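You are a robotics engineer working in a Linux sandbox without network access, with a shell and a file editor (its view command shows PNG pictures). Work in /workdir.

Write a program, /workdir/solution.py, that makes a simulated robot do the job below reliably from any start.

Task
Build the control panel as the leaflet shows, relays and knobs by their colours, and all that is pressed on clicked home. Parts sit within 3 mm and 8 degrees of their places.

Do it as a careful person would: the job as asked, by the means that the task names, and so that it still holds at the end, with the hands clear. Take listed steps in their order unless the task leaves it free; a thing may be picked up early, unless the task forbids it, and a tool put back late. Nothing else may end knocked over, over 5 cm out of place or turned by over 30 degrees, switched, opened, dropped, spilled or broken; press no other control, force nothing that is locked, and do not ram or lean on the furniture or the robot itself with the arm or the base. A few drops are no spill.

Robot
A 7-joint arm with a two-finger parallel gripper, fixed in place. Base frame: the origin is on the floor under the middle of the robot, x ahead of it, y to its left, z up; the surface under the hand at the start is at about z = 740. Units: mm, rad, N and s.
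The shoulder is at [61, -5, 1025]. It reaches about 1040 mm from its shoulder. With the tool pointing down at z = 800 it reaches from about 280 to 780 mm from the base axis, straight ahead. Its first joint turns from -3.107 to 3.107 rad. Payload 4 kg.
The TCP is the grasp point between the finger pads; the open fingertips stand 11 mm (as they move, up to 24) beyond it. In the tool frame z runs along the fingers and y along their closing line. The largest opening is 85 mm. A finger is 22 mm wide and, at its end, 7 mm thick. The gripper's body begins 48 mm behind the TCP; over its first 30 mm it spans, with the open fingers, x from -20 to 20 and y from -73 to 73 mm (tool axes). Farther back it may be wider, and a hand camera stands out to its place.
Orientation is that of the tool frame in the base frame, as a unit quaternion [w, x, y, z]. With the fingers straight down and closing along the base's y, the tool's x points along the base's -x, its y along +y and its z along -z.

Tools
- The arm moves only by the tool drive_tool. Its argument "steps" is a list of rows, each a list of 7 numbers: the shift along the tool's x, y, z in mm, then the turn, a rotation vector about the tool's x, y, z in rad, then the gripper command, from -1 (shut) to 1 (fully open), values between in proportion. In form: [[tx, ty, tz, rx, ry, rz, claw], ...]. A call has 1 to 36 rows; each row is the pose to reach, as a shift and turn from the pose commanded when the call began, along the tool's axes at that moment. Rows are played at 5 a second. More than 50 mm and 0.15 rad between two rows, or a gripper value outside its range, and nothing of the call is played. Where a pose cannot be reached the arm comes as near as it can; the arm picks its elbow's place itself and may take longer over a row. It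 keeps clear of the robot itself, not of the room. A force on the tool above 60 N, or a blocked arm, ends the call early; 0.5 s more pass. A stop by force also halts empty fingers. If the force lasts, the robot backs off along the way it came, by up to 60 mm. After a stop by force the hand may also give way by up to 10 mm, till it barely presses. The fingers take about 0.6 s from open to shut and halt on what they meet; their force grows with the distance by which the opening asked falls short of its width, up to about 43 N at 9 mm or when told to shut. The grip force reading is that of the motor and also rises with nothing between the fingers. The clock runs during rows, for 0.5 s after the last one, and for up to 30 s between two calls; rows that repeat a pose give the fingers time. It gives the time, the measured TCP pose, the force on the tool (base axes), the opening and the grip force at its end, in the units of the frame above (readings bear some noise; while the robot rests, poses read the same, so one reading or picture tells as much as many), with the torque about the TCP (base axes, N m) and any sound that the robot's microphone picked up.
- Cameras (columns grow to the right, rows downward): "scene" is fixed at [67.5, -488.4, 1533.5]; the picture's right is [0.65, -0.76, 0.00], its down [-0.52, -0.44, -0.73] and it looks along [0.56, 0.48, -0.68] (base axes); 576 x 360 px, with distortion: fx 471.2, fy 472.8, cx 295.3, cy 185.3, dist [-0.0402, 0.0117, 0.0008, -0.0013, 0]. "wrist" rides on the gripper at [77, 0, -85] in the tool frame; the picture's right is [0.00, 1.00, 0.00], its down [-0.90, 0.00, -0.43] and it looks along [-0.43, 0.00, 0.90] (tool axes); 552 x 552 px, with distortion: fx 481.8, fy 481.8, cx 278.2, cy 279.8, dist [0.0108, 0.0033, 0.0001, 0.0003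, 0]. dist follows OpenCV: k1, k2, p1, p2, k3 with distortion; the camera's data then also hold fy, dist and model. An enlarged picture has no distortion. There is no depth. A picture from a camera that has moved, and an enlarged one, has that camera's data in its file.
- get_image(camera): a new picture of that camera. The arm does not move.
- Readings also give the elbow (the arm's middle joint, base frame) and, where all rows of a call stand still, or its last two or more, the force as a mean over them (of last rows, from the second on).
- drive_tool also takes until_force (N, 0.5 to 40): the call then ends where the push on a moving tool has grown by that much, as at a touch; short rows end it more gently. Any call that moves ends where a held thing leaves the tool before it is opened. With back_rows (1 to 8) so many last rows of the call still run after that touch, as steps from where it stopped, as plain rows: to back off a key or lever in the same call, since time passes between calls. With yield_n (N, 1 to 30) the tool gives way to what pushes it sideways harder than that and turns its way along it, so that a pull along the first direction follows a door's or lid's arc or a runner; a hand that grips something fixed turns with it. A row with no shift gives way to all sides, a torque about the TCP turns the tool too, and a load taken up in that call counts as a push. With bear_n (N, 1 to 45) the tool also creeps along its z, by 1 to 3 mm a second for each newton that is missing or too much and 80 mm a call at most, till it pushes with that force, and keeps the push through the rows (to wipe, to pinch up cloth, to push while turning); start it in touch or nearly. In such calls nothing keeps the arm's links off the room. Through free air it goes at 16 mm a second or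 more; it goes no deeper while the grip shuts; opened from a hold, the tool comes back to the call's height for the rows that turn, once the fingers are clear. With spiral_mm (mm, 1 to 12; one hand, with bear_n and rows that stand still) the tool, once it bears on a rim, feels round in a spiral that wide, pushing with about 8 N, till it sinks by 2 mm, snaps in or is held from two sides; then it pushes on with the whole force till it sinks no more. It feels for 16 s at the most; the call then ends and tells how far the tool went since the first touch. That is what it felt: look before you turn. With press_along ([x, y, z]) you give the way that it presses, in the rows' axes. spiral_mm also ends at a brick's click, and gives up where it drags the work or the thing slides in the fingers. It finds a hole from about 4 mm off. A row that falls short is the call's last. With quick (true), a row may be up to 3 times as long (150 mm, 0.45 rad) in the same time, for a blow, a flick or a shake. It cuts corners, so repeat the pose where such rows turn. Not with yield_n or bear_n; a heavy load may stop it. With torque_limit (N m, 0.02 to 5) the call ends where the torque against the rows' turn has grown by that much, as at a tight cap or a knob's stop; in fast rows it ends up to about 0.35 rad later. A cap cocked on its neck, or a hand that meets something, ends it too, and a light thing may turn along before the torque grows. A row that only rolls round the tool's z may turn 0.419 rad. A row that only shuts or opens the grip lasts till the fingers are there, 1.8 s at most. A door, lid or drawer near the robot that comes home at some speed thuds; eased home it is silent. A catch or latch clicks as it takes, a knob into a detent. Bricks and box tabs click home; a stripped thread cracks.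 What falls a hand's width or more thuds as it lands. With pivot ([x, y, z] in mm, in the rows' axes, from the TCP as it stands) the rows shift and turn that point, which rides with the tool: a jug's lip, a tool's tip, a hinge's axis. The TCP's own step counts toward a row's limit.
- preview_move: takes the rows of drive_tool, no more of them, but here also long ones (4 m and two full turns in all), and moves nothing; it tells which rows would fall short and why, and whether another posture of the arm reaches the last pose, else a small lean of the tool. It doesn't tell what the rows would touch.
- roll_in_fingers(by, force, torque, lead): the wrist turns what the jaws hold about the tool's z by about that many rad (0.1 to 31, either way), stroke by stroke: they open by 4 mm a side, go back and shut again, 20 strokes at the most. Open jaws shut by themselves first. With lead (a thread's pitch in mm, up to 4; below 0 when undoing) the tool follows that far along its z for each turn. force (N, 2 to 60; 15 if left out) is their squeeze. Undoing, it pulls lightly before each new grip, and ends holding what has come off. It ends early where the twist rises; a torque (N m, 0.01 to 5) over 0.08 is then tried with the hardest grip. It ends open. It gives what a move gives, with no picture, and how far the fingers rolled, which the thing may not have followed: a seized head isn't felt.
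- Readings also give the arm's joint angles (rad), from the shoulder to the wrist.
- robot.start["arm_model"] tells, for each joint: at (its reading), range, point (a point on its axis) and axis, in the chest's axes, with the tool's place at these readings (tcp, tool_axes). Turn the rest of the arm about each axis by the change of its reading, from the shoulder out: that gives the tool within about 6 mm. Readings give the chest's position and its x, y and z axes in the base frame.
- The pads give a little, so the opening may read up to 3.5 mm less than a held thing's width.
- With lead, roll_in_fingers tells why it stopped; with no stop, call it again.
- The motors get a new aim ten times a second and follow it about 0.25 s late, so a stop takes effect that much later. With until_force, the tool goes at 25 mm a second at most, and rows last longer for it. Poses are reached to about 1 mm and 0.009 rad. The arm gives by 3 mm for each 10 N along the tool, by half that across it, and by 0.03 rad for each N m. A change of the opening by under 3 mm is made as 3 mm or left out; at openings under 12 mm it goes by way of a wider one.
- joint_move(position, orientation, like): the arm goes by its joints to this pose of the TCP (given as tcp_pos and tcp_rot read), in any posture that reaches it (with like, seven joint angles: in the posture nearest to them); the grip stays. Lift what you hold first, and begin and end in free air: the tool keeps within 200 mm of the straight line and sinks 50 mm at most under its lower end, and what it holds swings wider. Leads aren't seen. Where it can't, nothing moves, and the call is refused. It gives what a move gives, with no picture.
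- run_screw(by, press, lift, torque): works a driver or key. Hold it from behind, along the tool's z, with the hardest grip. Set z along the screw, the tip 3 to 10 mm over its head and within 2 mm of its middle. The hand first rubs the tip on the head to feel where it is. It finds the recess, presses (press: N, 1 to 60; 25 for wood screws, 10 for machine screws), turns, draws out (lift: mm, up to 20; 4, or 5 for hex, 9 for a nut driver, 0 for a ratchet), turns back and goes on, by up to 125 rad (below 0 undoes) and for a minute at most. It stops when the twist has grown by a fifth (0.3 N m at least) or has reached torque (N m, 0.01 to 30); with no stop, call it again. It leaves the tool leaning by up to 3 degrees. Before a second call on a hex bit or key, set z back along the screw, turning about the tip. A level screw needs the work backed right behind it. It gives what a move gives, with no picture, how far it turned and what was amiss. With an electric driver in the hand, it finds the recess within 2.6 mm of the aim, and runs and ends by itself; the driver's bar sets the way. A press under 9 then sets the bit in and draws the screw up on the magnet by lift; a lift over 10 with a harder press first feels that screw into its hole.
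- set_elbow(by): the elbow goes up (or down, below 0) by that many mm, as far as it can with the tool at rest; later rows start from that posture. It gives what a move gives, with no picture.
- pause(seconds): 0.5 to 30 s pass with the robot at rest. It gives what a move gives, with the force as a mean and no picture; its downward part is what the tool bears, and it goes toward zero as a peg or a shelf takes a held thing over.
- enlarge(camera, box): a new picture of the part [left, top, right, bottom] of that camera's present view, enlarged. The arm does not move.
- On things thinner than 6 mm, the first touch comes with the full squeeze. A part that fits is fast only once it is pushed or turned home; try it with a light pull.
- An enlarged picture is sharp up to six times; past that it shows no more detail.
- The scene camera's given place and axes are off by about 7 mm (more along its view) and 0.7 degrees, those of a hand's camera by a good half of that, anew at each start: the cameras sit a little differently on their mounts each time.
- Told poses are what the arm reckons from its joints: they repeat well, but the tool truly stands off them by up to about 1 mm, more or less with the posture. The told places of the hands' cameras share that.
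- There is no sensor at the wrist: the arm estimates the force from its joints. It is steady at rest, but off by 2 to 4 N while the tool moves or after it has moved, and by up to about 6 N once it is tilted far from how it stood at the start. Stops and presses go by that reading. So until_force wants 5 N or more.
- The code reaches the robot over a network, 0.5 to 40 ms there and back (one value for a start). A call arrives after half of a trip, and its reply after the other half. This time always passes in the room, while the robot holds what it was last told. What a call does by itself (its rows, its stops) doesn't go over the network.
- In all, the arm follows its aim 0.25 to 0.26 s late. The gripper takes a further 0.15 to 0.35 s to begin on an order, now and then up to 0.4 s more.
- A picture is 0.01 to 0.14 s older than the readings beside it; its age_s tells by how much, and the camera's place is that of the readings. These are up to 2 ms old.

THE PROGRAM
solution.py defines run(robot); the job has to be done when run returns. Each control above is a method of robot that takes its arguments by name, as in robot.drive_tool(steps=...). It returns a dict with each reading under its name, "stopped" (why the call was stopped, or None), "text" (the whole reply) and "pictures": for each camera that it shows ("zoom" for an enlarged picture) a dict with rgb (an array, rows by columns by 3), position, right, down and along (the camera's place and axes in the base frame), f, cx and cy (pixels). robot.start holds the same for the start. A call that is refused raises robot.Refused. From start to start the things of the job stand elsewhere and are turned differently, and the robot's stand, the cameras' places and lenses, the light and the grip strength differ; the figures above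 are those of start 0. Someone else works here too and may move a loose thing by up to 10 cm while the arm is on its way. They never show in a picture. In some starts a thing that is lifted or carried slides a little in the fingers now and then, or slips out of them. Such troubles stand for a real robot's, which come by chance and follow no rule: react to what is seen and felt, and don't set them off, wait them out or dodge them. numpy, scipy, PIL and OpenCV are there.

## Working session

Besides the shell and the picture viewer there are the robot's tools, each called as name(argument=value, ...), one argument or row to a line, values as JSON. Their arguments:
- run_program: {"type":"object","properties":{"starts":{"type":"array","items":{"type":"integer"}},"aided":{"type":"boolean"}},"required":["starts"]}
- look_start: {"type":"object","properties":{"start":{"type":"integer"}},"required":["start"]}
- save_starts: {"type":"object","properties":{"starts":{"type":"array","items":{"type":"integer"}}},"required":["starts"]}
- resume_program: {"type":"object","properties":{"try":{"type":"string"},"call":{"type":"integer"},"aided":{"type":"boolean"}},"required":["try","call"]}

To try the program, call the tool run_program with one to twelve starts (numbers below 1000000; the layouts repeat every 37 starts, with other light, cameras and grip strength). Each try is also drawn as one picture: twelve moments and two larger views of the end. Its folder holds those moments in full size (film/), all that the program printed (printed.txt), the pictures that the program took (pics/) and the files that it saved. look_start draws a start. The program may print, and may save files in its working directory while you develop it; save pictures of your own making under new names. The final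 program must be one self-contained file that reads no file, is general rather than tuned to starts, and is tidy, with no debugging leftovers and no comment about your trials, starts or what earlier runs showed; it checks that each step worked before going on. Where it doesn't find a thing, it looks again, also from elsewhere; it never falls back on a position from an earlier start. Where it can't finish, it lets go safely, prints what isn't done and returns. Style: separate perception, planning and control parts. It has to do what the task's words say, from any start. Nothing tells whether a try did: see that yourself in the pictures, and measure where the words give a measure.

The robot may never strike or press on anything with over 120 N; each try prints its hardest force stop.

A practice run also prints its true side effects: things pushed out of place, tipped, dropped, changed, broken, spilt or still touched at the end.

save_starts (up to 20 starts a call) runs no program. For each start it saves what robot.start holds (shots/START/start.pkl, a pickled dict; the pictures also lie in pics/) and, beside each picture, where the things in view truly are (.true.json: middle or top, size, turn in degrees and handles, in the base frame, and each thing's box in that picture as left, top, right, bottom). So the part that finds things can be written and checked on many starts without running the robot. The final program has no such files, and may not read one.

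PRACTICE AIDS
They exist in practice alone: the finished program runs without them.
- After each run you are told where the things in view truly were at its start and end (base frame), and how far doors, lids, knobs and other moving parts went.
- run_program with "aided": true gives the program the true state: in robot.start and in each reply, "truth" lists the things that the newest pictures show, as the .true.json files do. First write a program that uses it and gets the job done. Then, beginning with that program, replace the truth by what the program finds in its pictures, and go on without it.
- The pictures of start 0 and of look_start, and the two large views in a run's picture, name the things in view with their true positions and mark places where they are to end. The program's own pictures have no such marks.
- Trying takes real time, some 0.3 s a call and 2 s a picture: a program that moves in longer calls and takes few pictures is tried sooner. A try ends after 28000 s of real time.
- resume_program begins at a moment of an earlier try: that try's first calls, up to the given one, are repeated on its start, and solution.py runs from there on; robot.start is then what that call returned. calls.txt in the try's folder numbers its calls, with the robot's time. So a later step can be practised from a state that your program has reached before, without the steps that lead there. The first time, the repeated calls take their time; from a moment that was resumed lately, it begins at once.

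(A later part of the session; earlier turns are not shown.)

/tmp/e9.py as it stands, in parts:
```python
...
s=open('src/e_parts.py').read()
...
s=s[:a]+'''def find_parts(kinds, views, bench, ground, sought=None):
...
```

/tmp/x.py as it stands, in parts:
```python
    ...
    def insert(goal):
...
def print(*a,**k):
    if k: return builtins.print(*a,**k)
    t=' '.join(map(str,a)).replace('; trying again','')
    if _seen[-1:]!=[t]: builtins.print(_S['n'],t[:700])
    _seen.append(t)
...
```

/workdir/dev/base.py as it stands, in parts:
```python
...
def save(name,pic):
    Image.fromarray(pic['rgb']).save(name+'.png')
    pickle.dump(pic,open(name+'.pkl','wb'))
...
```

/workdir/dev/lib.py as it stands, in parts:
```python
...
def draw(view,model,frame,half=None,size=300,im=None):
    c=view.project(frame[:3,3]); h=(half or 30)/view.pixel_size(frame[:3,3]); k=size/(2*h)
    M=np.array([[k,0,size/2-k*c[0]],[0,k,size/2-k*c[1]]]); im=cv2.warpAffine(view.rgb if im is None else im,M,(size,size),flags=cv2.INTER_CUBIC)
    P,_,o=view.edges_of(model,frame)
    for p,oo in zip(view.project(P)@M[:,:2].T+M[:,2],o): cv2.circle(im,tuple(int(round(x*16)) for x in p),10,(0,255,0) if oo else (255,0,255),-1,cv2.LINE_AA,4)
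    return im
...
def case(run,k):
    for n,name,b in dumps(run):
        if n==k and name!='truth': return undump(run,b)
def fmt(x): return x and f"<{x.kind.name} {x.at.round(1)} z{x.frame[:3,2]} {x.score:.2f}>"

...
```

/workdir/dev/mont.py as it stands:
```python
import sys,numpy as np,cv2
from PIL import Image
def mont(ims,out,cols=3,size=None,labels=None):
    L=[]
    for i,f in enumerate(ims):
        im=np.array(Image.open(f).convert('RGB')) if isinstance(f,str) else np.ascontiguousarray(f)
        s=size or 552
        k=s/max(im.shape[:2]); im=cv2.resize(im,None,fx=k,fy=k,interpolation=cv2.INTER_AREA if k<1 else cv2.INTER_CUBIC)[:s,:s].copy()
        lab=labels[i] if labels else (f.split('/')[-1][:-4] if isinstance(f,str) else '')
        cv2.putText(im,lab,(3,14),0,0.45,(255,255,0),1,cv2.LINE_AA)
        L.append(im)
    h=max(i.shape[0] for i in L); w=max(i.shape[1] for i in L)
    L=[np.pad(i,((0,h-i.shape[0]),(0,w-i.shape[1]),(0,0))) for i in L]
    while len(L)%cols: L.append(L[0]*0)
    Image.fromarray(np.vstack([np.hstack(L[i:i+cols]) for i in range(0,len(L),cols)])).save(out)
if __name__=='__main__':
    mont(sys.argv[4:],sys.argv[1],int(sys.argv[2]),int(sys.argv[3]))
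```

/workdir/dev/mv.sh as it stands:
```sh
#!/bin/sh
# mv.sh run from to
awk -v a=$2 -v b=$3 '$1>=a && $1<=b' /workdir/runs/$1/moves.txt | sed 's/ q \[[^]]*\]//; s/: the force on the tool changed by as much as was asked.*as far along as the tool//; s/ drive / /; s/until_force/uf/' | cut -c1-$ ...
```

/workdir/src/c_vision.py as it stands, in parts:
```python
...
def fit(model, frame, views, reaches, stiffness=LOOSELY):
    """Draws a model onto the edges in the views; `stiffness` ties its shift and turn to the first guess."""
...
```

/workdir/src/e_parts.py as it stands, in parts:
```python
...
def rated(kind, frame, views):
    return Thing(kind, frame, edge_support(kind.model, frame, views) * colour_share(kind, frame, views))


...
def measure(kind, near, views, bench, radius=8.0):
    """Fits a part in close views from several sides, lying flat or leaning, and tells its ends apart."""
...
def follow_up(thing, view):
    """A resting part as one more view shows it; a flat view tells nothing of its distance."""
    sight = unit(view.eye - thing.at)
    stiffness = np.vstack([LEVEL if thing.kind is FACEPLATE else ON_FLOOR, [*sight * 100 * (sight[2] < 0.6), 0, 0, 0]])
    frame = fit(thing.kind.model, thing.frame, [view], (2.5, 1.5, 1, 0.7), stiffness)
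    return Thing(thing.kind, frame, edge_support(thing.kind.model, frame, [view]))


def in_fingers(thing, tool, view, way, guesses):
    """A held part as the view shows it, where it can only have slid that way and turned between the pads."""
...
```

run_program(
  starts=[76,77,78,80,82,83,85,86,87,88,89,90],
)

```text
start 76: the program ran to its end; ended at 1378 s after 900 calls; force stops 0; side effects: none; picture: runs/034_start76/film.png
truly, at the start (base frame, mm): spacer pillar middle [373.0, 61.0, 767.0], turned -14.0 degrees; spacer pillar middle [276.0, 279.0, 757.0], turned -132.0 degrees; spacer pillar middle [267.0, 32.0, 747.0], turned 93.0 degrees; spacer pillar middle [321.0, 183.0, 767.0], turned -157.0 degrees; faceplate middle [543.0, 229.0, 769.0], turned -90.0 degrees; blue relay middle [549.0, -187.0, 759.0], turned -66.0 degrees; orange relay middle [599.0, -292.0, 759.0], turned -69.0 degrees; white relay middle [548.0, -315.0, 759.0], turned 2.0 degrees; yellow relay middle [482.0, -395.0, 759.0], turned -166.0 degrees; fuse carrier middle [584.0, -119.0, 758.0], turned -89.0 degrees; fuse carrier middle [323.0, -303.0, 758.0], turned 125.0 degrees; timer module middle [376.0, -376.0, 762.0], turned -69.0 degrees; retaining cap middle [376.0, -48.0, 757.0], turned -103.0 degrees; retaining cap middle [287.0, 108.0, 757.0], turned -81.0 degrees; retaining cap middle [412.0, 285.0, 757.0], turned 171.0 degrees; retaining cap middle [316.0, 238.0, 757.0], turned 28.0 degrees
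truly, at the end (base frame, mm): spacer pillar middle [530.0, 53.0, 785.0], turned -28.0 degrees; spacer pillar middle [434.0, -139.0, 785.0], turned -147.0 degrees; spacer pillar middle [434.0, 53.0, 785.0], turned 164.0 degrees; faceplate middle [481.0, -43.0, 811.0], turned -90.0 degrees; timer module middle [522.0, -1.0, 786.0], turned -90.0 degrees; retaining cap middle [530.0, -139.0, 813.0], turned -118.0 degrees; retaining cap middle [434.0, -139.0, 813.0], turned -180.0 degrees; retaining cap middle [530.0, 53.0, 813.0], turned 142.0 degrees; retaining cap middle [434.0, 53.0, 813.0], turned -5.0 degrees; teal knob middle [440.0, -43.0, 814.0], turned -177.0 degrees; purple knob middle [440.0, -98.0, 814.0], turned -35.0 degrees; white knob middle [440.0, 12.0, 814.0], turned -85.0 degrees; pilot lamp lens middle [481.0, -139.0, 815.0], turned -28.0 degrees; panel chassis middle [482.0, -43.0, 783.0], turned -90.0 degrees; control panel board middle [451.0, -43.0, 750.0], turned -90.0 degrees; panel leaflet middle [732.0, -70.0, 873.0], turned -89.0 degrees
The control panel is built.
cpu 68

start 77: the program ran to its end; ended at 1477 s after 971 calls; force stops 0; side effects: none; picture: runs/034_start77/film.png
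truly, at the start (base frame, mm): spacer pillar middle [599.0, 158.0, 767.0], turned 77.0 degrees; spacer pillar middle [521.0, -65.0, 767.0], turned 6.0 degrees; spacer pillar middle [516.0, 330.0, 767.0], turned -146.0 degrees; spacer pillar middle [602.0, 403.0, 767.0], turned 18.0 degrees; faceplate middle [693.0, 279.0, 769.0], turned -90.0 degrees; blue relay middle [763.0, -138.0, 759.0], turned -23.0 degrees; orange relay middle [676.0, -212.0, 759.0], turned -61.0 degrees; white relay middle [736.0, -262.0, 759.0], turned -78.0 degrees; yellow relay middle [614.0, -348.0, 759.0], turned 30.0 degrees; fuse carrier middle [761.0, -8.0, 758.0], turned -59.0 degrees; fuse carrier middle [664.0, -259.0, 758.0], turned -112.0 degrees; timer module middle [666.0, -333.0, 762.0], turned 88.0 degrees; retaining cap middle [515.0, 19.0, 757.0], turned 86.0 degrees; retaining cap middle [458.0, -32.0, 757.0], turned -93.0 degrees; retaining cap middle [404.0, 80.0, 748.0], turned -43.0 degrees; retaining cap middle [425.0, 361.0, 748.0], turned -90.0 degrees
truly, at the end (base frame, mm): spacer pillar middle [585.0, -89.0, 785.0], turned 47.0 degrees; spacer pillar middle [584.0, 103.0, 785.0], turned 21.0 degrees; spacer pillar middle [680.0, 103.0, 785.0], turned -176.0 degrees; faceplate middle [632.0, 7.0, 811.0], turned -90.0 degrees; timer module middle [672.0, 49.0, 786.0], turned -90.0 degrees; retaining cap middle [680.0, 103.0, 813.0], turned 100.0 degrees; retaining cap middle [680.0, -89.0, 813.0], turned -93.0 degrees; retaining cap middle [584.0, -89.0, 813.0], turned 179.0 degrees; retaining cap middle [584.0, 103.0, 813.0], turned 7.0 degrees; teal knob middle [590.0, 7.0, 814.0], turned -94.0 degrees; purple knob middle [590.0, -48.0, 814.0], turned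 -134.0 degrees; white knob middle [590.0, 62.0, 814.0], turned -122.0 degrees; pilot lamp lens middle [632.0, -89.0, 815.0], turned -5.0 degrees; panel chassis middle [632.0, 7.0, 783.0], turned -90.0 degrees; control panel board middle [601.0, 7.0, 750.0], turned -90.0 degrees; panel leaflet middle [896.0, 7.0, 873.0], turned -90.0 degrees
orange relay: the orange relay has moved; trying again
timer module: stopped in row 7: the held thing left the tool; the commanded pose is now the measured one; trying again
The control panel is built.
cpu 88

start 78: the program ran to its end; ended at 1286 s after 860 calls; force stops 0; side effects: none; picture: runs/034_start78/film.png
truly, at the start (base frame, mm): spacer pillar middle [441.0, 43.0, 767.0], turned -80.0 degrees; spacer pillar middle [399.0, -98.0, 767.0], turned 62.0 degrees; spacer pillar middle [540.0, 202.0, 767.0], turned 11.0 degrees; spacer pillar middle [428.0, 377.0, 757.0], turned 42.0 degrees; faceplate middle [643.0, 229.0, 769.0], turned -90.0 degrees; blue relay middle [691.0, -214.0, 759.0], turned -3.0 degrees; orange relay middle [604.0, -296.0, 759.0], turned 66.0 degrees; white relay middle [641.0, -343.0, 759.0], turned -1.0 degrees; yellow relay middle [661.0, -381.0, 763.0], turned -90.0 degrees; fuse carrier middle [706.0, 58.0, 758.0], turned 114.0 degrees; fuse carrier middle [587.0, -400.0, 758.0], turned 133.0 degrees; timer module middle [533.0, -371.0, 762.0], turned -5.0 degrees; retaining cap middle [463.0, -44.0, 757.0], turned 47.0 degrees; retaining cap middle [405.0, 306.0, 757.0], turned -116.0 degrees; retaining cap middle [368.0, 128.0, 747.0], turned 84.0 degrees; retaining cap middle [374.0, -3.0, 747.0], turned -175.0 degrees
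truly, at the end (base frame, mm): spacer pillar middle [534.0, 52.0, 785.0], turned -79.0 degrees; spacer pillar middle [629.0, 53.0, 785.0], turned -3.0 degrees; faceplate middle [582.0, -43.0, 811.0], turned -90.0 degrees; timer module middle [622.0, -1.0, 786.0], turned -90.0 degrees; retaining cap middle [534.0, 53.0, 813.0], turned 62.0 degrees; retaining cap middle [630.0, -139.0, 813.0], turned 124.0 degrees; retaining cap middle [534.0, -139.0, 813.0], turned 55.0 degrees; retaining cap middle [630.0, 53.0, 813.0], turned -175.0 degrees; teal knob middle [540.0, -43.0, 814.0], turned -143.0 degrees; purple knob middle [540.0, -98.0, 814.0], turned -162.0 degrees; white knob middle [540.0, 12.0, 814.0], turned -101.0 degrees; pilot lamp lens middle [582.0, -139.0, 815.0], turned 38.0 degrees; panel chassis middle [582.0, -43.0, 783.0], turned -90.0 degrees; control panel board middle [551.0, -43.0, 750.0], turned -90.0 degrees; panel leaflet middle [848.0, -107.0, 873.0], turned -90.0 degrees
The control panel is built.
cpu 67

start 80: the program ran to its end; ended at 1358 s after 914 calls; force stops 1, the hardest at 60 N; side effects: none; picture: runs/034_start80/film.png
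truly, at the start (base frame, mm): spacer pillar middle [549.0, 163.0, 767.0], turned 116.0 degrees; spacer pillar middle [734.0, -3.0, 752.0], turned 94.0 degrees; spacer pillar middle [370.0, 301.0, 757.0], turned 33.0 degrees; spacer pillar middle [396.0, 389.0, 767.0], turned 130.0 degrees; faceplate middle [643.0, 279.0, 769.0], turned -90.0 degrees; blue relay middle [608.0, -154.0, 759.0], turned 80.0 degrees; orange relay middle [697.0, -230.0, 759.0], turned -12.0 degrees; white relay middle [620.0, -267.0, 759.0], turned -100.0 degrees; yellow relay middle [619.0, -367.0, 759.0], turned 31.0 degrees; fuse carrier middle [710.0, -132.0, 758.0], turned 177.0 degrees; fuse carrier middle [563.0, -218.0, 758.0], turned -169.0 degrees; timer module middle [428.0, -273.0, 762.0], turned 146.0 degrees; retaining cap middle [434.0, 58.0, 757.0], turned -172.0 degrees; retaining cap middle [373.0, 90.0, 748.0], turned 69.0 degrees; retaining cap middle [474.0, 232.0, 757.0], turned -55.0 degrees; retaining cap middle [522.0, 387.0, 757.0], turned -120.0 degrees
truly, at the end (base frame, mm): spacer pillar middle [535.0, -89.0, 785.0], turned 5.0 degrees; spacer pillar middle [535.0, 103.0, 785.0], turned 2.0 degrees; spacer pillar middle [630.0, 103.0, 785.0], turned 65.0 degrees; faceplate middle [582.0, 7.0, 811.0], turned -90.0 degrees; timer module middle [622.0, 49.0, 786.0], turned -90.0 degrees; retaining cap middle [630.0, 103.0, 813.0], turned -173.0 degrees; retaining cap middle [534.0, -89.0, 813.0], turned -46.0 degrees; retaining cap middle [534.0, 103.0, 813.0], turned -69.0 degrees; retaining cap middle [630.0, -89.0, 813.0], turned 180.0 degrees; teal knob middle [540.0, 7.0, 814.0], turned 104.0 degrees; purple knob middle [540.0, -48.0, 814.0],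 turned -76.0 degrees; white knob middle [540.0, 62.0, 814.0], turned -150.0 degrees; pilot lamp lens middle [582.0, -89.0, 815.0], turned -27.0 degrees; panel chassis middle [582.0, 7.0, 783.0], turned -90.0 degrees; control panel board middle [551.0, 7.0, 750.0], turned -90.0 degrees; panel leaflet middle [846.0, 7.0, 873.0], turned -90.0 degrees
The control panel is built.
cpu 68

start 82: the program ran to its end; ended at 1895 s after 1174 calls; force stops 0; side effects: none; picture: runs/034_start82/film.png
truly, at the start (base frame, mm): spacer pillar middle [476.0, -91.0, 767.0], turned 21.0 degrees; spacer pillar middle [713.0, -8.0, 767.0], turned 158.0 degrees; spacer pillar middle [361.0, 317.0, 747.0], turned -95.0 degrees; spacer pillar middle [420.0, 367.0, 757.0], turned -107.0 degrees; faceplate middle [643.0, 229.0, 769.0], turned -90.0 degrees; blue relay middle [679.0, -227.0, 759.0], turned -5.0 degrees; orange relay middle [637.0, -270.0, 759.0], turned 180.0 degrees; white relay middle [597.0, -316.0, 759.0], turned -40.0 degrees; yellow relay middle [596.0, -410.0, 759.0], turned -52.0 degrees; fuse carrier middle [417.0, -24.0, 758.0], turned -156.0 degrees; fuse carrier middle [547.0, -364.0, 758.0], turned 9.0 degrees; timer module middle [464.0, -369.0, 762.0], turned 44.0 degrees; retaining cap middle [521.0, 121.0, 757.0], turned 23.0 degrees; retaining cap middle [419.0, 35.0, 757.0], turned -123.0 degrees; retaining cap middle [417.0, 198.0, 757.0], turned 58.0 degrees; retaining cap middle [498.0, 253.0, 757.0], turned 127.0 degrees
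truly, at the end (base frame, mm): spacer pillar middle [535.0, -138.0, 785.0], turned 146.0 degrees; faceplate middle [582.0, -43.0, 811.0], turned -90.0 degrees; timer module middle [622.0, -1.0, 786.0], turned -90.0 degrees; retaining cap middle [534.0, 53.0, 813.0], turned 31.0 degrees; retaining cap middle [630.0, 53.0, 813.0], turned -122.0 degrees; retaining cap middle [534.0, -139.0, 813.0], turned 13.0 degrees; retaining cap middle [630.0, -139.0, 813.0], turned 82.0 degrees; teal knob middle [540.0, -43.0, 814.0], turned 60.0 degrees; purple knob middle [540.0, -98.0, 814.0], turned 40.0 degrees; white knob middle [540.0, 12.0, 814.0], turned 144.0 degrees; pilot lamp lens middle [582.0, -139.0, 815.0], turned -21.0 degrees; panel chassis middle [582.0, -43.0, 783.0], turned -90.0 degrees; control panel board middle [551.0, -43.0, 750.0], turned -90.0 degrees; panel leaflet middle [846.0, -43.0, 873.0], turned -90.0 degrees
white relay: stopped in row 8: the held thing left the tool; the commanded pose is now the measured one; trying again
spacer pillar: stopped in row 11: the held thing left the tool; the commanded pose is now the measured one; trying again
spacer pillar: the spacer pillar has moved; trying again
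spacer pillar: stopped in row 16: the held thing left the tool; the commanded pose is now the measured one; trying again
retaining cap: the retaining cap does not go into its seat; trying again
The control panel is built.
cpu 163

start 83: the program ran to its end; ended at 1365 s after 888 calls; force stops 0; side effects: none; picture: runs/034_start83/film.png
truly, at the start (base frame, mm): spacer pillar middle [474.0, -44.0, 767.0], turned 152.0 degrees; spacer pillar middle [375.0, 205.0, 757.0], turned -45.0 degrees; spacer pillar middle [424.0, 39.0, 767.0], turned 47.0 degrees; spacer pillar middle [654.0, 96.0, 767.0], turned -63.0 degrees; faceplate middle [643.0, 229.0, 769.0], turned -90.0 degrees; blue relay middle [698.0, -175.0, 759.0], turned 105.0 degrees; orange relay middle [682.0, -275.0, 759.0], turned -47.0 degrees; white relay middle [658.0, -340.0, 759.0], turned 22.0 degrees; yellow relay middle [665.0, -404.0, 759.0], turned 89.0 degrees; fuse carrier middle [748.0, -446.0, 748.0], turned 53.0 degrees; fuse carrier middle [472.0, -286.0, 758.0], turned 64.0 degrees; timer module middle [414.0, -332.0, 762.0], turned 136.0 degrees; retaining cap middle [460.0, 103.0, 757.0], turned -179.0 degrees; retaining cap middle [520.0, 243.0, 757.0], turned 119.0 degrees; retaining cap middle [409.0, 1.0, 757.0], turned -128.0 degrees; retaining cap middle [559.0, 260.0, 757.0], turned -177.0 degrees
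truly, at the end (base frame, mm): spacer pillar middle [534.0, 52.0, 785.0], turned 167.0 degrees; spacer pillar middle [535.0, -139.0, 785.0], turned -89.0 degrees; spacer pillar middle [630.0, 53.0, 785.0], turned -122.0 degrees; faceplate middle [582.0, -44.0, 811.0], turned -90.0 degrees; timer module middle [622.0, -1.0, 786.0], turned -90.0 degrees; retaining cap middle [630.0, 53.0, 813.0], turned -180.0 degrees; retaining cap middle [534.0, 53.0, 813.0], turned 88.0 degrees; retaining cap middle [535.0, -139.0, 813.0], turned -142.0 degrees; retaining cap middle [631.0, -139.0, 813.0], turned 139.0 degrees; teal knob middle [540.0, -43.0, 814.0], turned -14.0 degrees; purple knob middle [540.0, -98.0, 814.0], turned -89.0 degrees; white knob middle [540.0, 12.0, 814.0], turned 155.0 degrees; pilot lamp lens middle [582.0, -140.0, 815.0], turned -27.0 degrees; panel chassis middle [582.0, -43.0, 783.0], turned -90.0 degrees; control panel board middle [551.0, -43.0, 750.0], turned -90.0 degrees; panel leaflet middle [848.0, -68.0, 873.0], turned -90.0 degrees
lamp lens: the lamp lens has moved; trying again
lamp lens: the lamp lens has moved; trying again
lamp lens: the lamp lens has moved; trying again
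lamp lens: the lamp lens has moved; trying again
The control panel is built.
cpu 91

start 85: the program ran to its end; ended at 1475 s after 967 calls; force stops 0; side effects: none; picture: runs/034_start85/film.png
truly, at the start (base frame, mm): spacer pillar middle [409.0, 217.0, 767.0], turned 20.0 degrees; spacer pillar middle [633.0, 31.0, 752.0], turned 83.0 degrees; spacer pillar middle [385.0, 325.0, 767.0], turned -150.0 degrees; spacer pillar middle [274.0, 196.0, 757.0], turned -149.0 degrees; faceplate middle [543.0, 329.0, 769.0], turned -90.0 degrees; blue relay middle [558.0, -84.0, 759.0], turned 92.0 degrees; orange relay middle [490.0, -148.0, 759.0], turned 1.0 degrees; white relay middle [462.0, -207.0, 759.0], turned 107.0 degrees; yellow relay middle [460.0, -287.0, 759.0], turned -8.0 degrees; fuse carrier middle [593.0, 100.0, 758.0], turned 23.0 degrees; fuse carrier middle [352.0, -266.0, 758.0], turned -164.0 degrees; timer module middle [514.0, -278.0, 762.0], turned 26.0 degrees; retaining cap middle [352.0, 121.0, 757.0], turned 51.0 degrees; retaining cap middle [419.0, 484.0, 747.0], turned 109.0 degrees; retaining cap middle [303.0, 233.0, 757.0], turned 110.0 degrees; retaining cap middle [406.0, 291.0, 757.0], turned 74.0 degrees
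truly, at the end (base frame, mm): spacer pillar middle [530.0, 153.0, 785.0], turned -24.0 degrees; spacer pillar middle [435.0, -39.0, 785.0], turned 147.0 degrees; spacer pillar middle [434.0, 153.0, 785.0], turned 180.0 degrees; faceplate middle [482.0, 57.0, 811.0], turned -90.0 degrees; timer module middle [522.0, 99.0, 786.0], turned -90.0 degrees; retaining cap middle [434.0, 153.0, 813.0], turned 51.0 degrees; retaining cap middle [530.0, 153.0, 813.0], turned 3.0 degrees; retaining cap middle [530.0, -39.0, 813.0], turned 64.0 degrees; retaining cap middle [434.0, -39.0, 813.0], turned 29.0 degrees; teal knob middle [440.0, 57.0, 814.0], turned 93.0 degrees; purple knob middle [440.0, 2.0, 814.0], turned 149.0 degrees; white knob middle [440.0, 112.0, 814.0], turned -166.0 degrees; pilot lamp lens middle [482.0, -39.0, 815.0], turned -123.0 degrees; panel chassis middle [482.0, 57.0, 783.0], turned -90.0 degrees; control panel board middle [451.0, 57.0, 750.0], turned -90.0 degrees; panel leaflet middle [746.0, 57.0, 873.0], turned -90.0 degrees
The control panel is built.
cpu 78

start 86: the program ran to its end; ended at 1464 s after 970 calls; force stops 0; side effects: none; picture: runs/034_start86/film.png
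truly, at the start (base frame, mm): spacer pillar middle [491.0, -23.0, 767.0], turned 39.0 degrees; spacer pillar middle [466.0, -138.0, 767.0], turned -180.0 degrees; spacer pillar middle [463.0, 260.0, 767.0], turned -178.0 degrees; spacer pillar middle [452.0, 45.0, 767.0], turned -149.0 degrees; faceplate middle [693.0, 229.0, 769.0], turned -90.0 degrees; blue relay middle [751.0, -158.0, 759.0], turned -15.0 degrees; orange relay middle [695.0, -292.0, 759.0], turned -13.0 degrees; white relay middle [700.0, -338.0, 759.0], turned 80.0 degrees; yellow relay middle [607.0, -379.0, 759.0], turned -130.0 degrees; fuse carrier middle [762.0, -327.0, 758.0], turned 102.0 degrees; fuse carrier middle [653.0, -412.0, 758.0], turned -105.0 degrees; timer module middle [525.0, -377.0, 762.0], turned -70.0 degrees; retaining cap middle [518.0, 71.0, 757.0], turned -69.0 degrees; retaining cap middle [477.0, 128.0, 757.0], turned 162.0 degrees; retaining cap middle [407.0, 181.0, 747.0], turned -112.0 degrees; retaining cap middle [540.0, 297.0, 757.0], turned 83.0 degrees
truly, at the end (base frame, mm): spacer pillar middle [585.0, -139.0, 785.0], turned 24.0 degrees; spacer pillar middle [584.0, 52.0, 785.0], turned -150.0 degrees; faceplate middle [632.0, -43.0, 811.0], turned -90.0 degrees; timer module middle [672.0, -1.0, 786.0], turned -90.0 degrees; retaining cap middle [680.0, -139.0, 813.0], turned -81.0 degrees; retaining cap middle [584.0, 53.0, 813.0], turned 148.0 degrees; retaining cap middle [584.0, -139.0, 813.0], turned -139.0 degrees; retaining cap middle [680.0, 53.0, 813.0], turned 54.0 degrees; teal knob middle [590.0, -43.0, 814.0], turned -30.0 degrees; purple knob middle [590.0, -98.0, 814.0], turned 31.0 degrees; white knob middle [590.0, 12.0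, 814.0], turned 173.0 degrees; pilot lamp lens middle [632.0, -139.0, 815.0], turned -126.0 degrees; panel chassis middle [632.0, -43.0, 783.0], turned -90.0 degrees; control panel board middle [601.0, -43.0, 750.0], turned -90.0 degrees; panel leaflet middle [889.0, -42.0, 873.0], turned -90.0 degrees
orange relay: stopped in row 14: the held thing left the tool; the commanded pose is now the measured one; trying again
The control panel is built.
cpu 72

start 87: the program ran to its end; ended at 1287 s after 869 calls; force stops 0; side effects: none; picture: runs/034_start87/film.png
truly, at the start (base frame, mm): spacer pillar middle [580.0, 201.0, 767.0], turned 174.0 degrees; spacer pillar middle [486.0, 338.0, 767.0], turned -137.0 degrees; spacer pillar middle [779.0, 354.0, 757.0], turned 129.0 degrees; spacer pillar middle [410.0, 189.0, 747.0], turned -102.0 degrees; faceplate middle [693.0, 329.0, 769.0], turned -90.0 degrees; blue relay middle [663.0, -113.0, 759.0], turned 23.0 degrees; orange relay middle [693.0, -187.0, 759.0], turned -93.0 degrees; white relay middle [711.0, -225.0, 763.0], turned -90.0 degrees; yellow relay middle [711.0, -281.0, 763.0], turned -90.0 degrees; fuse carrier middle [751.0, -97.0, 758.0], turned -107.0 degrees; fuse carrier middle [509.0, -209.0, 758.0], turned 138.0 degrees; timer module middle [622.0, -273.0, 762.0], turned 158.0 degrees; retaining cap middle [529.0, 117.0, 757.0], turned -57.0 degrees; retaining cap middle [753.0, 110.0, 757.0], turned -111.0 degrees; retaining cap middle [589.0, 385.0, 757.0], turned -40.0 degrees; retaining cap middle [532.0, 410.0, 757.0], turned -81.0 degrees
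truly, at the end (base frame, mm): spacer pillar middle [584.0, 153.0, 785.0], turned 144.0 degrees; spacer pillar middle [585.0, -38.0, 785.0], turned 31.0 degrees; faceplate middle [632.0, 57.0, 811.0], turned -90.0 degrees; timer module middle [672.0, 99.0, 786.0], turned -90.0 degrees; retaining cap middle [680.0, -39.0, 813.0], turned -73.0 degrees; retaining cap middle [584.0, 153.0, 813.0], turned -111.0 degrees; retaining cap middle [584.0, -39.0, 813.0], turned -85.0 degrees; retaining cap middle [680.0, 153.0, 813.0], turned -95.0 degrees; teal knob middle [590.0, 57.0, 814.0], turned 176.0 degrees; purple knob middle [590.0, 2.0, 814.0], turned -126.0 degrees; white knob middle [590.0, 112.0, 814.0], turned -10.0 degrees; pilot lamp lens middle [632.0, -39.0, 815.0], turned -85.0 degrees; panel chassis middle [632.0, 57.0, 783.0], turned -90.0 degrees; control panel board middle [601.0, 57.0, 750.0], turned -90.0 degrees; panel leaflet middle [890.0, 80.0, 873.0], turned -93.0 degrees
The control panel is built.
cpu 71

start 88: the program ran to its end; ended at 1498 s after 956 calls; force stops 1, the hardest at 60 N; side effects: none; picture: runs/034_start88/film.png
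truly, at the start (base frame, mm): spacer pillar middle [486.0, 267.0, 767.0], turned -122.0 degrees; spacer pillar middle [530.0, 370.0, 767.0], turned -44.0 degrees; spacer pillar middle [712.0, 246.0, 767.0], turned 28.0 degrees; spacer pillar middle [470.0, 455.0, 767.0], turned 139.0 degrees; faceplate middle [643.0, 379.0, 769.0], turned -90.0 degrees; blue relay middle [631.0, -39.0, 759.0], turned 51.0 degrees; orange relay middle [661.0, -119.0, 763.0], turned -90.0 degrees; white relay middle [630.0, -153.0, 759.0], turned -43.0 degrees; yellow relay middle [615.0, -265.0, 759.0], turned -32.0 degrees; fuse carrier middle [705.0, -53.0, 758.0], turned -24.0 degrees; fuse carrier middle [561.0, -175.0, 758.0], turned -51.0 degrees; timer module middle [430.0, -171.0, 762.0], turned 154.0 degrees; retaining cap middle [440.0, 148.0, 757.0], turned -152.0 degrees; retaining cap middle [399.0, 245.0, 757.0], turned 178.0 degrees; retaining cap middle [391.0, 540.0, 747.0], turned -97.0 degrees; retaining cap middle [392.0, 199.0, 757.0], turned 83.0 degrees
truly, at the end (base frame, mm): spacer pillar middle [534.0, 12.0, 785.0], turned -154.0 degrees; spacer pillar middle [629.0, 12.0, 785.0], turned -152.0 degrees; faceplate middle [581.0, 107.0, 811.0], turned -90.0 degrees; timer module middle [622.0, 149.0, 786.0], turned -91.0 degrees; retaining cap middle [534.0, 11.0, 813.0], turned -167.0 degrees; retaining cap middle [630.0, 11.0, 813.0], turned 148.0 degrees; retaining cap middle [630.0, 203.0, 813.0], turned -16.0 degrees; retaining cap middle [534.0, 203.0, 813.0], turned 68.0 degrees; teal knob middle [540.0, 107.0, 814.0], turned 149.0 degrees; purple knob middle [540.0, 52.0, 814.0], turned 5.0 degrees; white knob middle [540.0, 162.0, 814.0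], turned -170.0 degrees; pilot lamp lens middle [581.0, 11.0, 815.0], turned 1.0 degrees; panel chassis middle [582.0, 107.0, 783.0], turned -90.0 degrees; control panel board middle [551.0, 107.0, 750.0], turned -90.0 degrees; panel leaflet middle [839.0, 140.0, 873.0], turned -90.0 degrees
white relay: the white relay has moved; trying again
fuse carrier: stopped in row 13: the held thing left the tool; the commanded pose is now the measured one; trying again
fuse carrier: stopped in row 7: the held thing left the tool; the commanded pose is now the measured one; trying again
The control panel is built.
cpu 111

start 89: the program ran to its end; ended at 1540 s after 984 calls; force stops 0; side effects: none; picture: runs/034_start89/film.png
truly, at the start (base frame, mm): spacer pillar middle [455.0, 100.0, 767.0], turned 4.0 degrees; spacer pillar middle [462.0, 206.0, 767.0], turned 86.0 degrees; spacer pillar middle [731.0, 226.0, 757.0], turned 91.0 degrees; spacer pillar middle [488.0, 315.0, 767.0], turned -26.0 degrees; faceplate middle [643.0, 229.0, 769.0], turned -90.0 degrees; blue relay middle [693.0, -213.0, 759.0], turned 107.0 degrees; orange relay middle [679.0, -282.0, 759.0], turned -137.0 degrees; white relay middle [635.0, -343.0, 759.0], turned -13.0 degrees; yellow relay middle [686.0, -359.0, 759.0], turned 37.0 degrees; fuse carrier middle [669.0, -38.0, 758.0], turned -14.0 degrees; fuse carrier middle [424.0, -301.0, 758.0], turned -38.0 degrees; timer module middle [468.0, -349.0, 762.0], turned 104.0 degrees; retaining cap middle [484.0, 38.0, 757.0], turned 136.0 degrees; retaining cap middle [369.0, -82.0, 747.0], turned 7.0 degrees; retaining cap middle [395.0, 305.0, 757.0], turned 52.0 degrees; retaining cap middle [359.0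, 131.0, 747.0], turned 20.0 degrees
truly, at the end (base frame, mm): spacer pillar middle [534.0, -138.0, 785.0], turned 58.0 degrees; faceplate middle [582.0, -43.0, 811.0], turned -90.0 degrees; timer module middle [622.0, -1.0, 786.0], turned -90.0 degrees; retaining cap middle [630.0, -139.0, 813.0], turned 120.0 degrees; retaining cap middle [630.0, 53.0, 813.0], turned 22.0 degrees; retaining cap middle [534.0, -139.0, 813.0], turned -38.0 degrees; retaining cap middle [534.0, 53.0, 813.0], turned -51.0 degrees; teal knob middle [540.0, -43.0, 814.0], turned 137.0 degrees; purple knob middle [540.0, -98.0, 814.0], turned -19.0 degrees; white knob middle [540.0, 12.0, 814.0], turned 172.0 degrees; pilot lamp lens middle [582.0, -139.0, 815.0], turned -30.0 degrees; panel chassis middle [582.0, -43.0, 783.0], turned -90.0 degrees; control panel board middle [551.0, -43.0, 750.0], turned -90.0 degrees; panel leaflet middle [836.0, -56.0, 873.0], turned -92.0 degrees
The control panel is built.
cpu 95

start 90: the program ran to its end; ended at 1584 s after 1005 calls; force stops 0; side effects: none; picture: runs/034_start90/film.png
truly, at the start (base frame, mm): spacer pillar middle [431.0, 72.0, 767.0], turned -25.0 degrees; spacer pillar middle [647.0, 75.0, 767.0], turned 154.0 degrees; spacer pillar middle [372.0, 190.0, 767.0], turned 13.0 degrees; spacer pillar middle [321.0, 277.0, 757.0], turned 77.0 degrees; faceplate middle [593.0, 379.0, 769.0], turned -90.0 degrees; blue relay middle [637.0, -78.0, 759.0], turned 23.0 degrees; orange relay middle [611.0, -119.0, 763.0], turned -90.0 degrees; white relay middle [649.0, -147.0, 759.0], turned 136.0 degrees; yellow relay middle [631.0, -242.0, 759.0], turned 161.0 degrees; fuse carrier middle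 [375.0, -13.0, 759.0], turned 107.0 degrees; fuse carrier middle [349.0, -141.0, 759.0], turned 90.0 degrees; timer module middle [511.0, -195.0, 762.0], turned -180.0 degrees; retaining cap middle [437.0, 150.0, 757.0], turned 6.0 degrees; retaining cap middle [310.0, 236.0, 747.0], turned 127.0 degrees; retaining cap middle [320.0, 181.0, 747.0], turned -69.0 degrees; retaining cap middle [384.0, 425.0, 757.0], turned -40.0 degrees
truly, at the end (base frame, mm): spacer pillar middle [580.0, 12.0, 785.0], turned 51.0 degrees; spacer pillar middle [485.0, 12.0, 785.0], turned 31.0 degrees; faceplate middle [532.0, 108.0, 811.0], turned -90.0 degrees; timer module middle [572.0, 150.0, 786.0], turned -90.0 degrees; retaining cap middle [580.0, 12.0, 813.0], turned 6.0 degrees; retaining cap middle [484.0, 11.0, 813.0], turned 160.0 degrees; retaining cap middle [484.0, 203.0, 813.0], turned -54.0 degrees; retaining cap middle [580.0, 204.0, 813.0], turned -40.0 degrees; teal knob middle [490.0, 107.0, 814.0], turned 101.0 degrees; purple knob middle [490.0, 52.0, 814.0], turned -152.0 degrees; white knob middle [490.0, 162.0, 814.0], turned 38.0 degrees; pilot lamp lens middle [532.0, 12.0, 815.0], turned 17.0 degrees; panel chassis middle [532.0, 107.0, 783.0], turned -90.0 degrees; control panel board middle [501.0, 107.0, 750.0], turned -90.0 degrees; panel leaflet middle [796.0, 107.0, 873.0], turned -90.0 degrees
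fuse carrier: the fuse carrier has moved; trying again
white knob: stopped in row 9: the held thing left the tool; the commanded pose is now the measured one; trying again
The control panel is built.
cpu 106
```

```bash
cd /workdir; for d in runs/034_*; do echo -n "$(grep -c 'heard:.*snap' $d/moves.txt) "; done; echo; grep -n "lamp" runs/034_start83/log.txt | grep -v "^1[0-9]:" | cut -c1-230
```

```text
15 15 15 15 15 15 15 15 15 15 15 15 
222:[526 808s] find_parts#133 () -> (<retaining cap [461.9 102.3 756. ] z[-0. -0.  1.] 0.96> <retaining cap [559.9 259.6 756. ] z[-0.  0.  1.] 0.91> <retaining cap [521.4 243.  756. ] z[0. 0. 1.] 0.89> <retaining cap [410.1  -1.2 
342:[800 1192s] find_parts#198 () -> (<lamp lens [407.9 -86.3 756. ] z[ 0.4  -0.92 -0.  ] 0.83>) 0.3s
343:[800 1192s] measure#199 (lamp lens [407.9 -86.3 756. ]) -> <lamp lens [408.  -86.3 756. ] z[ 0.4  -0.92 -0.  ] 0.83> 0.2s
344:[800 1192s] inspect (<lamp lens [409.  -86.7 756. ] z[ 0.4  -0.92  0.  ] 0.68>) -> True 0.7s
346:[802 1197s] follow_up#201 (<lamp lens [408.  -86.3 756. ] z[ 0.4  -0.92 -0.  ] 0.83>) -> <lamp lens [407.4 -83.5 756. ] z[ 0.41 -0.91  0.  ] 0.94> 0.0s
347:[802 1197s] take () RAISES Trouble('the lamp lens has moved')
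348:[806 1202s] find_parts#202 () -> (<lamp lens [408.2 -85.9 756. ] z[ 0.42 -0.91 -0.  ] 0.76>) 0.5s
349:[806 1202s] measure#203 (lamp lens [408.2 -85.9 756. ]) -> <lamp lens [408.2 -85.9 756. ] z[ 0.42 -0.91 -0.  ] 0.75> 0.8s
350:[808 1207s] find_parts#204 () -> (<lamp lens [408.2 -86.3 756. ] z[ 0.4  -0.91 -0.  ] 0.73>) 0.6s
351:[808 1207s] measure#205 (lamp lens [408.2 -86.3 756. ]) -> <lamp lens [408.2 -86.3 756. ] z[ 0.4  -0.92 -0.  ] 0.72> 1.3s
352:[810 1216s] find_parts#206 () -> (<lamp lens [408.1 -86.  756. ] z[ 0.4  -0.92 -0.  ] 0.74>) 0.6s
353:[810 1216s] measure#207 (lamp lens [408.1 -86.  756. ]) -> <lamp lens [408.2 -86.3 756. ] z[ 0.4  -0.91 -0.  ] 0.73> 1.3s
354:[810 1216s] inspect (<lamp lens [408.  -86.3 756. ] z[ 0.4  -0.92 -0.  ] 0.83>) -> True 5.4s
356:[813 1228s] follow_up#209 (<lamp lens [408.2 -86.3 756. ] z[ 0.4  -0.91 -0.  ] 0.73>) -> <lamp lens [407.3 -83.7 756. ] z[ 0.41 -0.91  0.  ] 0.95> 0.0s
357:[813 1228s] take () RAISES Trouble('the lamp lens has moved')
358:[817 1234s] find_parts#210 () -> (<lamp lens [408.1 -85.9 756. ] z[ 0.41 -0.91 -0.  ] 0.77>) 0.5s
359:[817 1234s] measure#211 (lamp lens [408.1 -85.9 756. ]) -> <lamp lens [408.1 -85.9 756. ] z[ 0.41 -0.91 -0.  ] 0.78> 0.8s
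360:[819 1239s] find_parts#212 () -> (<lamp lens [408.1 -86.1 756. ] z[ 0.41 -0.91 -0.  ] 0.74>) 0.6s
361:[819 1239s] measure#213 (lamp lens [408.1 -86.1 756. ]) -> <lamp lens [408.1 -86.1 756. ] z[ 0.41 -0.91 -0.  ] 0.74> 1.2s
362:[821 1248s] find_parts#214 () -> (<lamp lens [408.1 -86.1 756. ] z[ 0.41 -0.91 -0.  ] 0.74>) 0.6s
363:[821 1248s] measure#215 (lamp lens [408.1 -86.1 756. ]) -> <lamp lens [408.1 -86.1 756. ] z[ 0.41 -0.91 -0.  ] 0.74> 1.2s
364:[821 1248s] inspect (<lamp lens [408.2 -86.3 756. ] z[ 0.4  -0.91 -0.  ] 0.73>) -> True 5.1s
366:[824 1259s] follow_up#217 (<lamp lens [408.1 -86.1 756. ] z[ 0.41 -0.91 -0.  ] 0.74>) -> <lamp lens [407.5 -83.4 756. ] z[ 0.41 -0.91  0.  ] 0.94> 0.0s
367:[824 1259s] take () RAISES Trouble('the lamp lens has moved')
368:[828 1265s] find_parts#218 () -> (<lamp lens [408.  -85.5 756. ] z[ 0.4  -0.92 -0.  ] 0.78>) 0.5s
369:[828 1265s] measure#219 (lamp lens [408.  -85.5 756. ]) -> <lamp lens [408.  -85.5 756. ] z[ 0.4  -0.92  0.  ] 0.77> 0.9s
370:[830 1270s] find_parts#220 () -> (<lamp lens [408.1 -85.7 756. ] z[ 0.4  -0.92 -0.  ] 0.72>) 0.6s
371:[830 1270s] measure#221 (lamp lens [408.1 -85.7 756. ]) -> <lamp lens [408.1 -85.7 756. ] z[ 0.4  -0.92 -0.  ] 0.72> 1.3s
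372:[833 1280s] find_parts#222 () -> (<lamp lens [407.9 -85.8 756. ] z[ 0.4  -0.92 -0.  ] 0.70>) 0.6s
373:[833 1280s] measure#223 (lamp lens [407.9 -85.8 756. ]) -> <lamp lens [407.9 -85.8 756. ] z[ 0.39 -0.92 -0.  ] 0.70> 1.2s
374:[833 1280s] inspect (<lamp lens [408.1 -86.1 756. ] z[ 0.41 -0.91 -0.  ] 0.74>) -> True 5.4s
376:[836 1292s] follow_up#225 (<lamp lens [407.9 -85.8 756. ] z[ 0.39 -0.92 -0.  ] 0.70>) -> <lamp lens [407.5 -83.3 756. ] z[ 0.41 -0.91  0.  ] 0.94> 0.0s
377:[836 1292s] take () RAISES Trouble('the lamp lens has moved')
378:[840 1298s] find_parts#226 () -> (<lamp lens [407.9 -85.6 756. ] z[ 0.41 -0.91 -0.  ] 0.76>) 0.5s
379:[840 1298s] measure#227 (lamp lens [407.9 -85.6 756. ]) -> <lamp lens [407.7 -85.4 756.6] z[ 0.41 -0.91 -0.  ] 0.84> 0.8s
380:[840 1298s] inspect (<lamp lens [407.9 -85.8 756. ] z[ 0.39 -0.92 -0.  ] 0.70>) -> True 1.4s
382:[842 1303s] follow_up#229 (<lamp lens [407.7 -85.4 756.6] z[ 0.41 -0.91 -0.  ] 0.84>) -> <lamp lens [407.7 -83.8 756.6] z[ 0.41 -0.91 -0.  ] 0.91> 0.0s
383:[848 1309s] in_fingers#230 (<lamp lens [408.4 -83.5 756.6] z[ 0.41 -0.91 -0.01] 0.84>) -> <lamp lens [408.2 -83.  756.6] z[ 0.41 -0.91  0.  ] 0.85> 0.0s
386:[859 1329s] find_parts#231 () -> (<lamp lens [ 504.7 -252.4  758.5] z[ 0. -0.  1.] 0.92>) 0.3s
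387:[859 1329s] measure#232 (lamp lens [ 504.7 -252.4  758.5]) -> <lamp lens [ 504.7 -252.4  758.5] z[ 0. -0.  1.] 0.92> 0.2s
388:[859 1329s] inspect (<lamp lens [ 504.8 -252.4  758.6] z[-0. -0.  1.] 0.84>) -> True 0.6s
390:[861 1333s] follow_up#234 (<lamp lens [ 504.7 -252.4  758.5] z[ 0. -0.  1.] 0.92>) -> <lamp lens [ 504.4 -252.7  758.5] z[0. 0. 1.] 0.89> 0.0s
391:[867 1339s] in_fingers#235 (<lamp lens [ 504.3 -252.6  758.5] z[-0. -0.  1.] 0.92>) -> <lamp lens [ 504.7 -252.4  758.5] z[-0. -0.  1.] 0.63> 0.0s
393:[870 1343s] in_fingers#236 (<lamp lens [ 582.6 -139.3  835.5] z[-0.  0.  1.] 0.92>) -> <lamp lens [ 582.6 -139.3  834.9] z[-0. -0.  1.] 0.60> 0.0s
396:[887 1363s] follow_up#237 (<lamp lens [ 582.4 -140.1  813.5] z[0. 0. 1.] 0.92>) -> <lamp lens [ 583.1 -141.1  813.5] z[-0.  0.  1.] 0.79> 0.0s
398:[887 1363s] install (lamp lens) -> None 20.5s
```

```bash
cd /workdir && n=$(grep -n "does not go" runs/034_start82/log.txt | head -1 | cut -d: -f1); sed -n "$((n-10)),$((n+14))p" runs/034_start82/log.txt | cut -c1-250
```

```text
[841 1409s] install (retaining cap) -> None 1.1s
[845 1416s] find_parts#226 () -> (<retaining cap [521.1 121.2 757.6] z[-0.  0.  1.] 0.95> <retaining cap [523.4  65.2 772.1] z[-1.    0.02 -0.  ] 0.52>) 1.1s
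[845 1416s] measure#227 (retaining cap [521.1 121.2 757.6]) -> <retaining cap [521.1 121.2 757.6] z[-0.  0.  1.] 0.95> 0.1s
[845 1416s] inspect (<retaining cap [521.4 121.1 757.6] z[ 0.  0. -1.] 0.95>) -> True 1.4s
[845 1416s] next_move#228 () -> <move 0/0 w16+12 c2.0 hold[-0. -0. 20.] to[533.   53.  812.8] up1 fits=True> 0.2s
[847 1421s] follow_up#229 (<retaining cap [521.1 121.2 757.6] z[-0.  0.  1.] 0.95>) -> <retaining cap [521.1 121.1 757.6] z[-0. -0.  1.] 0.96> 0.0s
[853 1428s] in_fingers#230 (<retaining cap [520.7 120.6 757.6] z[-0.01  0.    1.  ] 0.95>) -> <retaining cap [520.8 120.5 757.6] z[-0.01  0.    1.  ] 0.83> 0.0s
[854 1429s] take () -> None 0.1s
[856 1432s] in_fingers#231 (<retaining cap [532.8  52.8 837.8] z[0. 0. 1.] 0.95>) -> <retaining cap [532.8  52.8 836.9] z[0. 0. 1.] 0.19> 0.0s
[857 1432s] sight_seat ([533.   53.  812.8]r[ 0.   0.  45.1]) -> [533.5  52.6 812.8]r[ 0.   0.  45.1] 0.1s
[897 1482s] insert () RAISES Trouble('the retaining cap does not go into its seat')
[897 1482s] fit_part () RAISES Trouble('the retaining cap does not go into its seat')
[905 1495s] set_down () -> None 0.1s
[909 1502s] find_parts#232 () -> (<retaining cap [526.2 116.4 758.1] z[-0.62 -0.79  0.  ] 0.89>) 0.3s
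[909 1502s] measure#233 (retaining cap [526.2 116.4 758.1]) -> <retaining cap [526.2 116.3 758.1] z[-0.62 -0.79  0.  ] 0.89> 0.2s
[909 1502s] inspect (<retaining cap [520.9 120.9 753.3] z[-0.  0.  1.] 0.95>) -> True 0.6s
[909 1502s] next_move#234 () -> <move 0/0 w16+12 c2.5 hold[-1.  0. 20.] to[517.9 153.9 758.1] up-0 fits=False> 1.3s
[911 1509s] follow_up#235 (<retaining cap [526.2 116.3 758.1] z[-0.62 -0.79  0.  ] 0.89>) -> <retaining cap [526.6 116.5 758.1] z[-0.61 -0.79  0.  ] 0.93> 0.0s
[917 1515s] in_fingers#236 (<retaining cap [526.8 116.3 758.1] z[-0.62 -0.79 -0.  ] 0.89>) -> <retaining cap [527.  116.5 758.1] z[-0.62 -0.79  0.01] 0.85> 0.0s
[918 1517s] take () -> None 0.1s
[924 1529s] set_down () -> None 0.0s
[928 1536s] find_parts#237 () -> (<retaining cap [518.2 154.  758.1] z[-0.04  1.    0.  ] 0.94>) 0.2s
[928 1536s] measure#238 (retaining cap [518.2 154.  758.1]) -> <retaining cap [518.2 154.  758.1] z[-0.04  1.    0.  ] 0.94> 0.2s
[928 1536s] inspect (<retaining cap [518.2 154.2 757.9] z[-0.  1.  0.] 0.89>) -> True 0.5s
[928 1536s] next_move#239 () -> <move 60/30 w16+12 c7.7 hold[-4.5 -0.  23.3] to[517.9 153.9 759.6] up1 fits=False> 0.1s
```

```bash
cd /workdir && cat > /tmp/v.py <<'E'
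import sys; sys.path.insert(0,'dev'); exec(open('dev/lib.py').read())
R='034_start83'
ims=[]
a,k=case(R,207); t=measure(*a,**k); print(fmt(t), a[3].board[:3,3])
for v in a[2]: ims.append(draw(v,t.kind.model,t.frame,18))
a2,k2=case(R,209); s=follow_up(*a2); print(fmt(s))
for v in a[2]: ims.append(draw(v,t.kind.model,s.frame,18))
ims.append(draw(a2[1],t.kind.model,s.frame,18))
f=fit(t.kind.model,s.frame,a[2]+[a2[1]],(3,2.5,2,1.5,1,.7)); print(fmt(rated(t.kind,f,a[2])))
R='034_start82'
for n in (230,231):
    a,k=case(R,n); s=in_fingers(*a); ims.append(draw(a[2],s.kind.model,s.frame,30))
ims.append(ims[-1]*0)
Image.fromarray(np.vstack([np.hstack(ims[i:i+4]) for i in (0,4,8)])).save('/tmp/o.png')
E
python /tmp/v.py; grep -n "solve_mount" runs/034_*/log.txt | cut -c1-200; dev/mv.sh 034_start82 853 866 200
```

```text
<lamp lens [408.2 -86.3 756. ] z[ 0.4  -0.92 -0.  ] 0.73> [584.06 -44.08 748.53]
<lamp lens [407.3 -83.7 756. ] z[ 0.41 -0.91  0.  ] 0.95>
<lamp lens [408.1 -85.9 756.4] z[ 0.41 -0.91 -0.03] 0.69>
runs/034_start76/log.txt:10:[17 38s] solve_mount#9 () -> ([-4.2 -3.4 -4.7]r[ 0.4 -0.4  0.4] [482.5 -43.5 750.3]r[0. 0. 0.] 0.92) 0.1s
runs/034_start77/log.txt:11:[19 39s] solve_mount#10 () -> ([-2.7  2.9  3.2]r[-0.5  0.   0.2] [632.9   6.7 750. ]r[ 0.  0. -0.] 1.08) 0.1s
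runs/034_start78/log.txt:10:[17 34s] solve_mount#9 () -> ([ 3.2  0.7 -1.3]r[ 0.2 -0.1 -0.2] [582.7 -42.9 750.2]r[0.  0.  0.2] 0.91) 0.1s
runs/034_start80/log.txt:10:[17 37s] solve_mount#9 () -> ([2.8 3.7 9.2]r[-0.5 -0.2 -0. ] [582.9   7.  750. ]r[0. 0. 0.] 0.97) 0.1s
runs/034_start82/log.txt:10:[17 34s] solve_mount#9 () -> ([-1.1  0.5  4.7]r[ 0.1 -0.2  0.1] [583.1 -43.  750.1]r[0.  0.  0.1] 0.76) 0.1s
runs/034_start83/log.txt:10:[17 35s] solve_mount#9 () -> ([-2.3 -3.7 -1.5]r[-0.   0.1  0.1] [584.1 -44.1 748.5]r[0.  0.  0.2] 2.05) 0.1s
runs/034_start85/log.txt:11:[19 41s] solve_mount#10 () -> ([ 4.1 -3.4  5.3]r[ 0.  -0.2 -0.2] [484.1  56.5 749.4]r[0.  0.  0.1] 1.15) 0.1s
runs/034_start86/log.txt:14:[29 55s] solve_mount#13 () -> ([-0.1  4.5  7. ]r[ 0.1  0.1 -0.6] [632.7 -44.  750.8]r[0.  0.  0.1] 0.96) 0.1s
runs/034_start87/log.txt:10:[17 39s] solve_mount#9 () -> ([ 4.9 -1.4  0.5]r[-0.1 -0.4 -0.1] [632.5  57.7 749.9]r[0.  0.  0.1] 1.37) 0.1s
runs/034_start88/log.txt:10:[17 38s] solve_mount#9 () -> ([-2.9  1.3  4.3]r[-0.1  0.   0.2] [583.7 106.9 749.2]r[0.  0.  0.1] 1.24) 0.1s
runs/034_start89/log.txt:10:[17 34s] solve_mount#9 () -> ([-1.  -5.3 -1.3]r[ 0.1  0.2 -0.5] [582.3 -42.9 749.5]r[0. 0. 0.] 0.94) 0.1s
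runs/034_start90/log.txt:10:[17 43s] solve_mount#9 () -> ([ 2.5 -2.8 -0.5]r[-0.3  0.4 -0.3] [533.1 107.5 750.2]r[0.  0.  0.1] 0.76) 0.0s
854 1429s 4  [521.0, 120.8, 792.6] F [-1.5, -0.1, -2.0] gap 15.6 
855 1432s 12  [532.5, 52.8, 857.8] F [-1.6, 1.4, 0.5] gap 12.4 
858 1434s 4  [532.1, 53.3, 847.0] F [-2.7, 0.8, 1.5] gap 12.4 
859 1435s 1  [533.3, 52.4, 847.0] F [-1.4, 1.2, -0.7] gap 12.4 
860 1436s 1  [533.4, 52.4, 847.0] F [-2.2, 1.7, -0.5] gap 12.4 
861 1438s 8 {'uf': 8} [533.2, 52.9, 837.4] F [-1.4, 1.0, 2.6] gap 12.4 stopped in row 7 got
862 1439s 4 {'uf': 10} [533.1, 53.1, 837.5] F [-1.4, 1.7, 1.5] gap 12.4 stopped in row 3 got
863 1440s 4 {'uf': 10} [533.2, 53.3, 837.5] F [-2.2, 1.5, 2.2] gap 12.4 stopped in row 4 got
864 1441s 4 {'uf': 10} [533.9, 52.6, 837.6] F [-2.4, 0.0, 1.0] gap 12.4 stopped in row 4 got
865 1443s 4 {'uf': 10} [533.8, 52.8, 837.6] F [-1.7, 0.6, 1.0] gap 12.4 stopped in row 4 got
866 1444s 3  [532.5, 52.2, 845.2] F [-1.5, 0.0, -1.6] gap 12.4 
```

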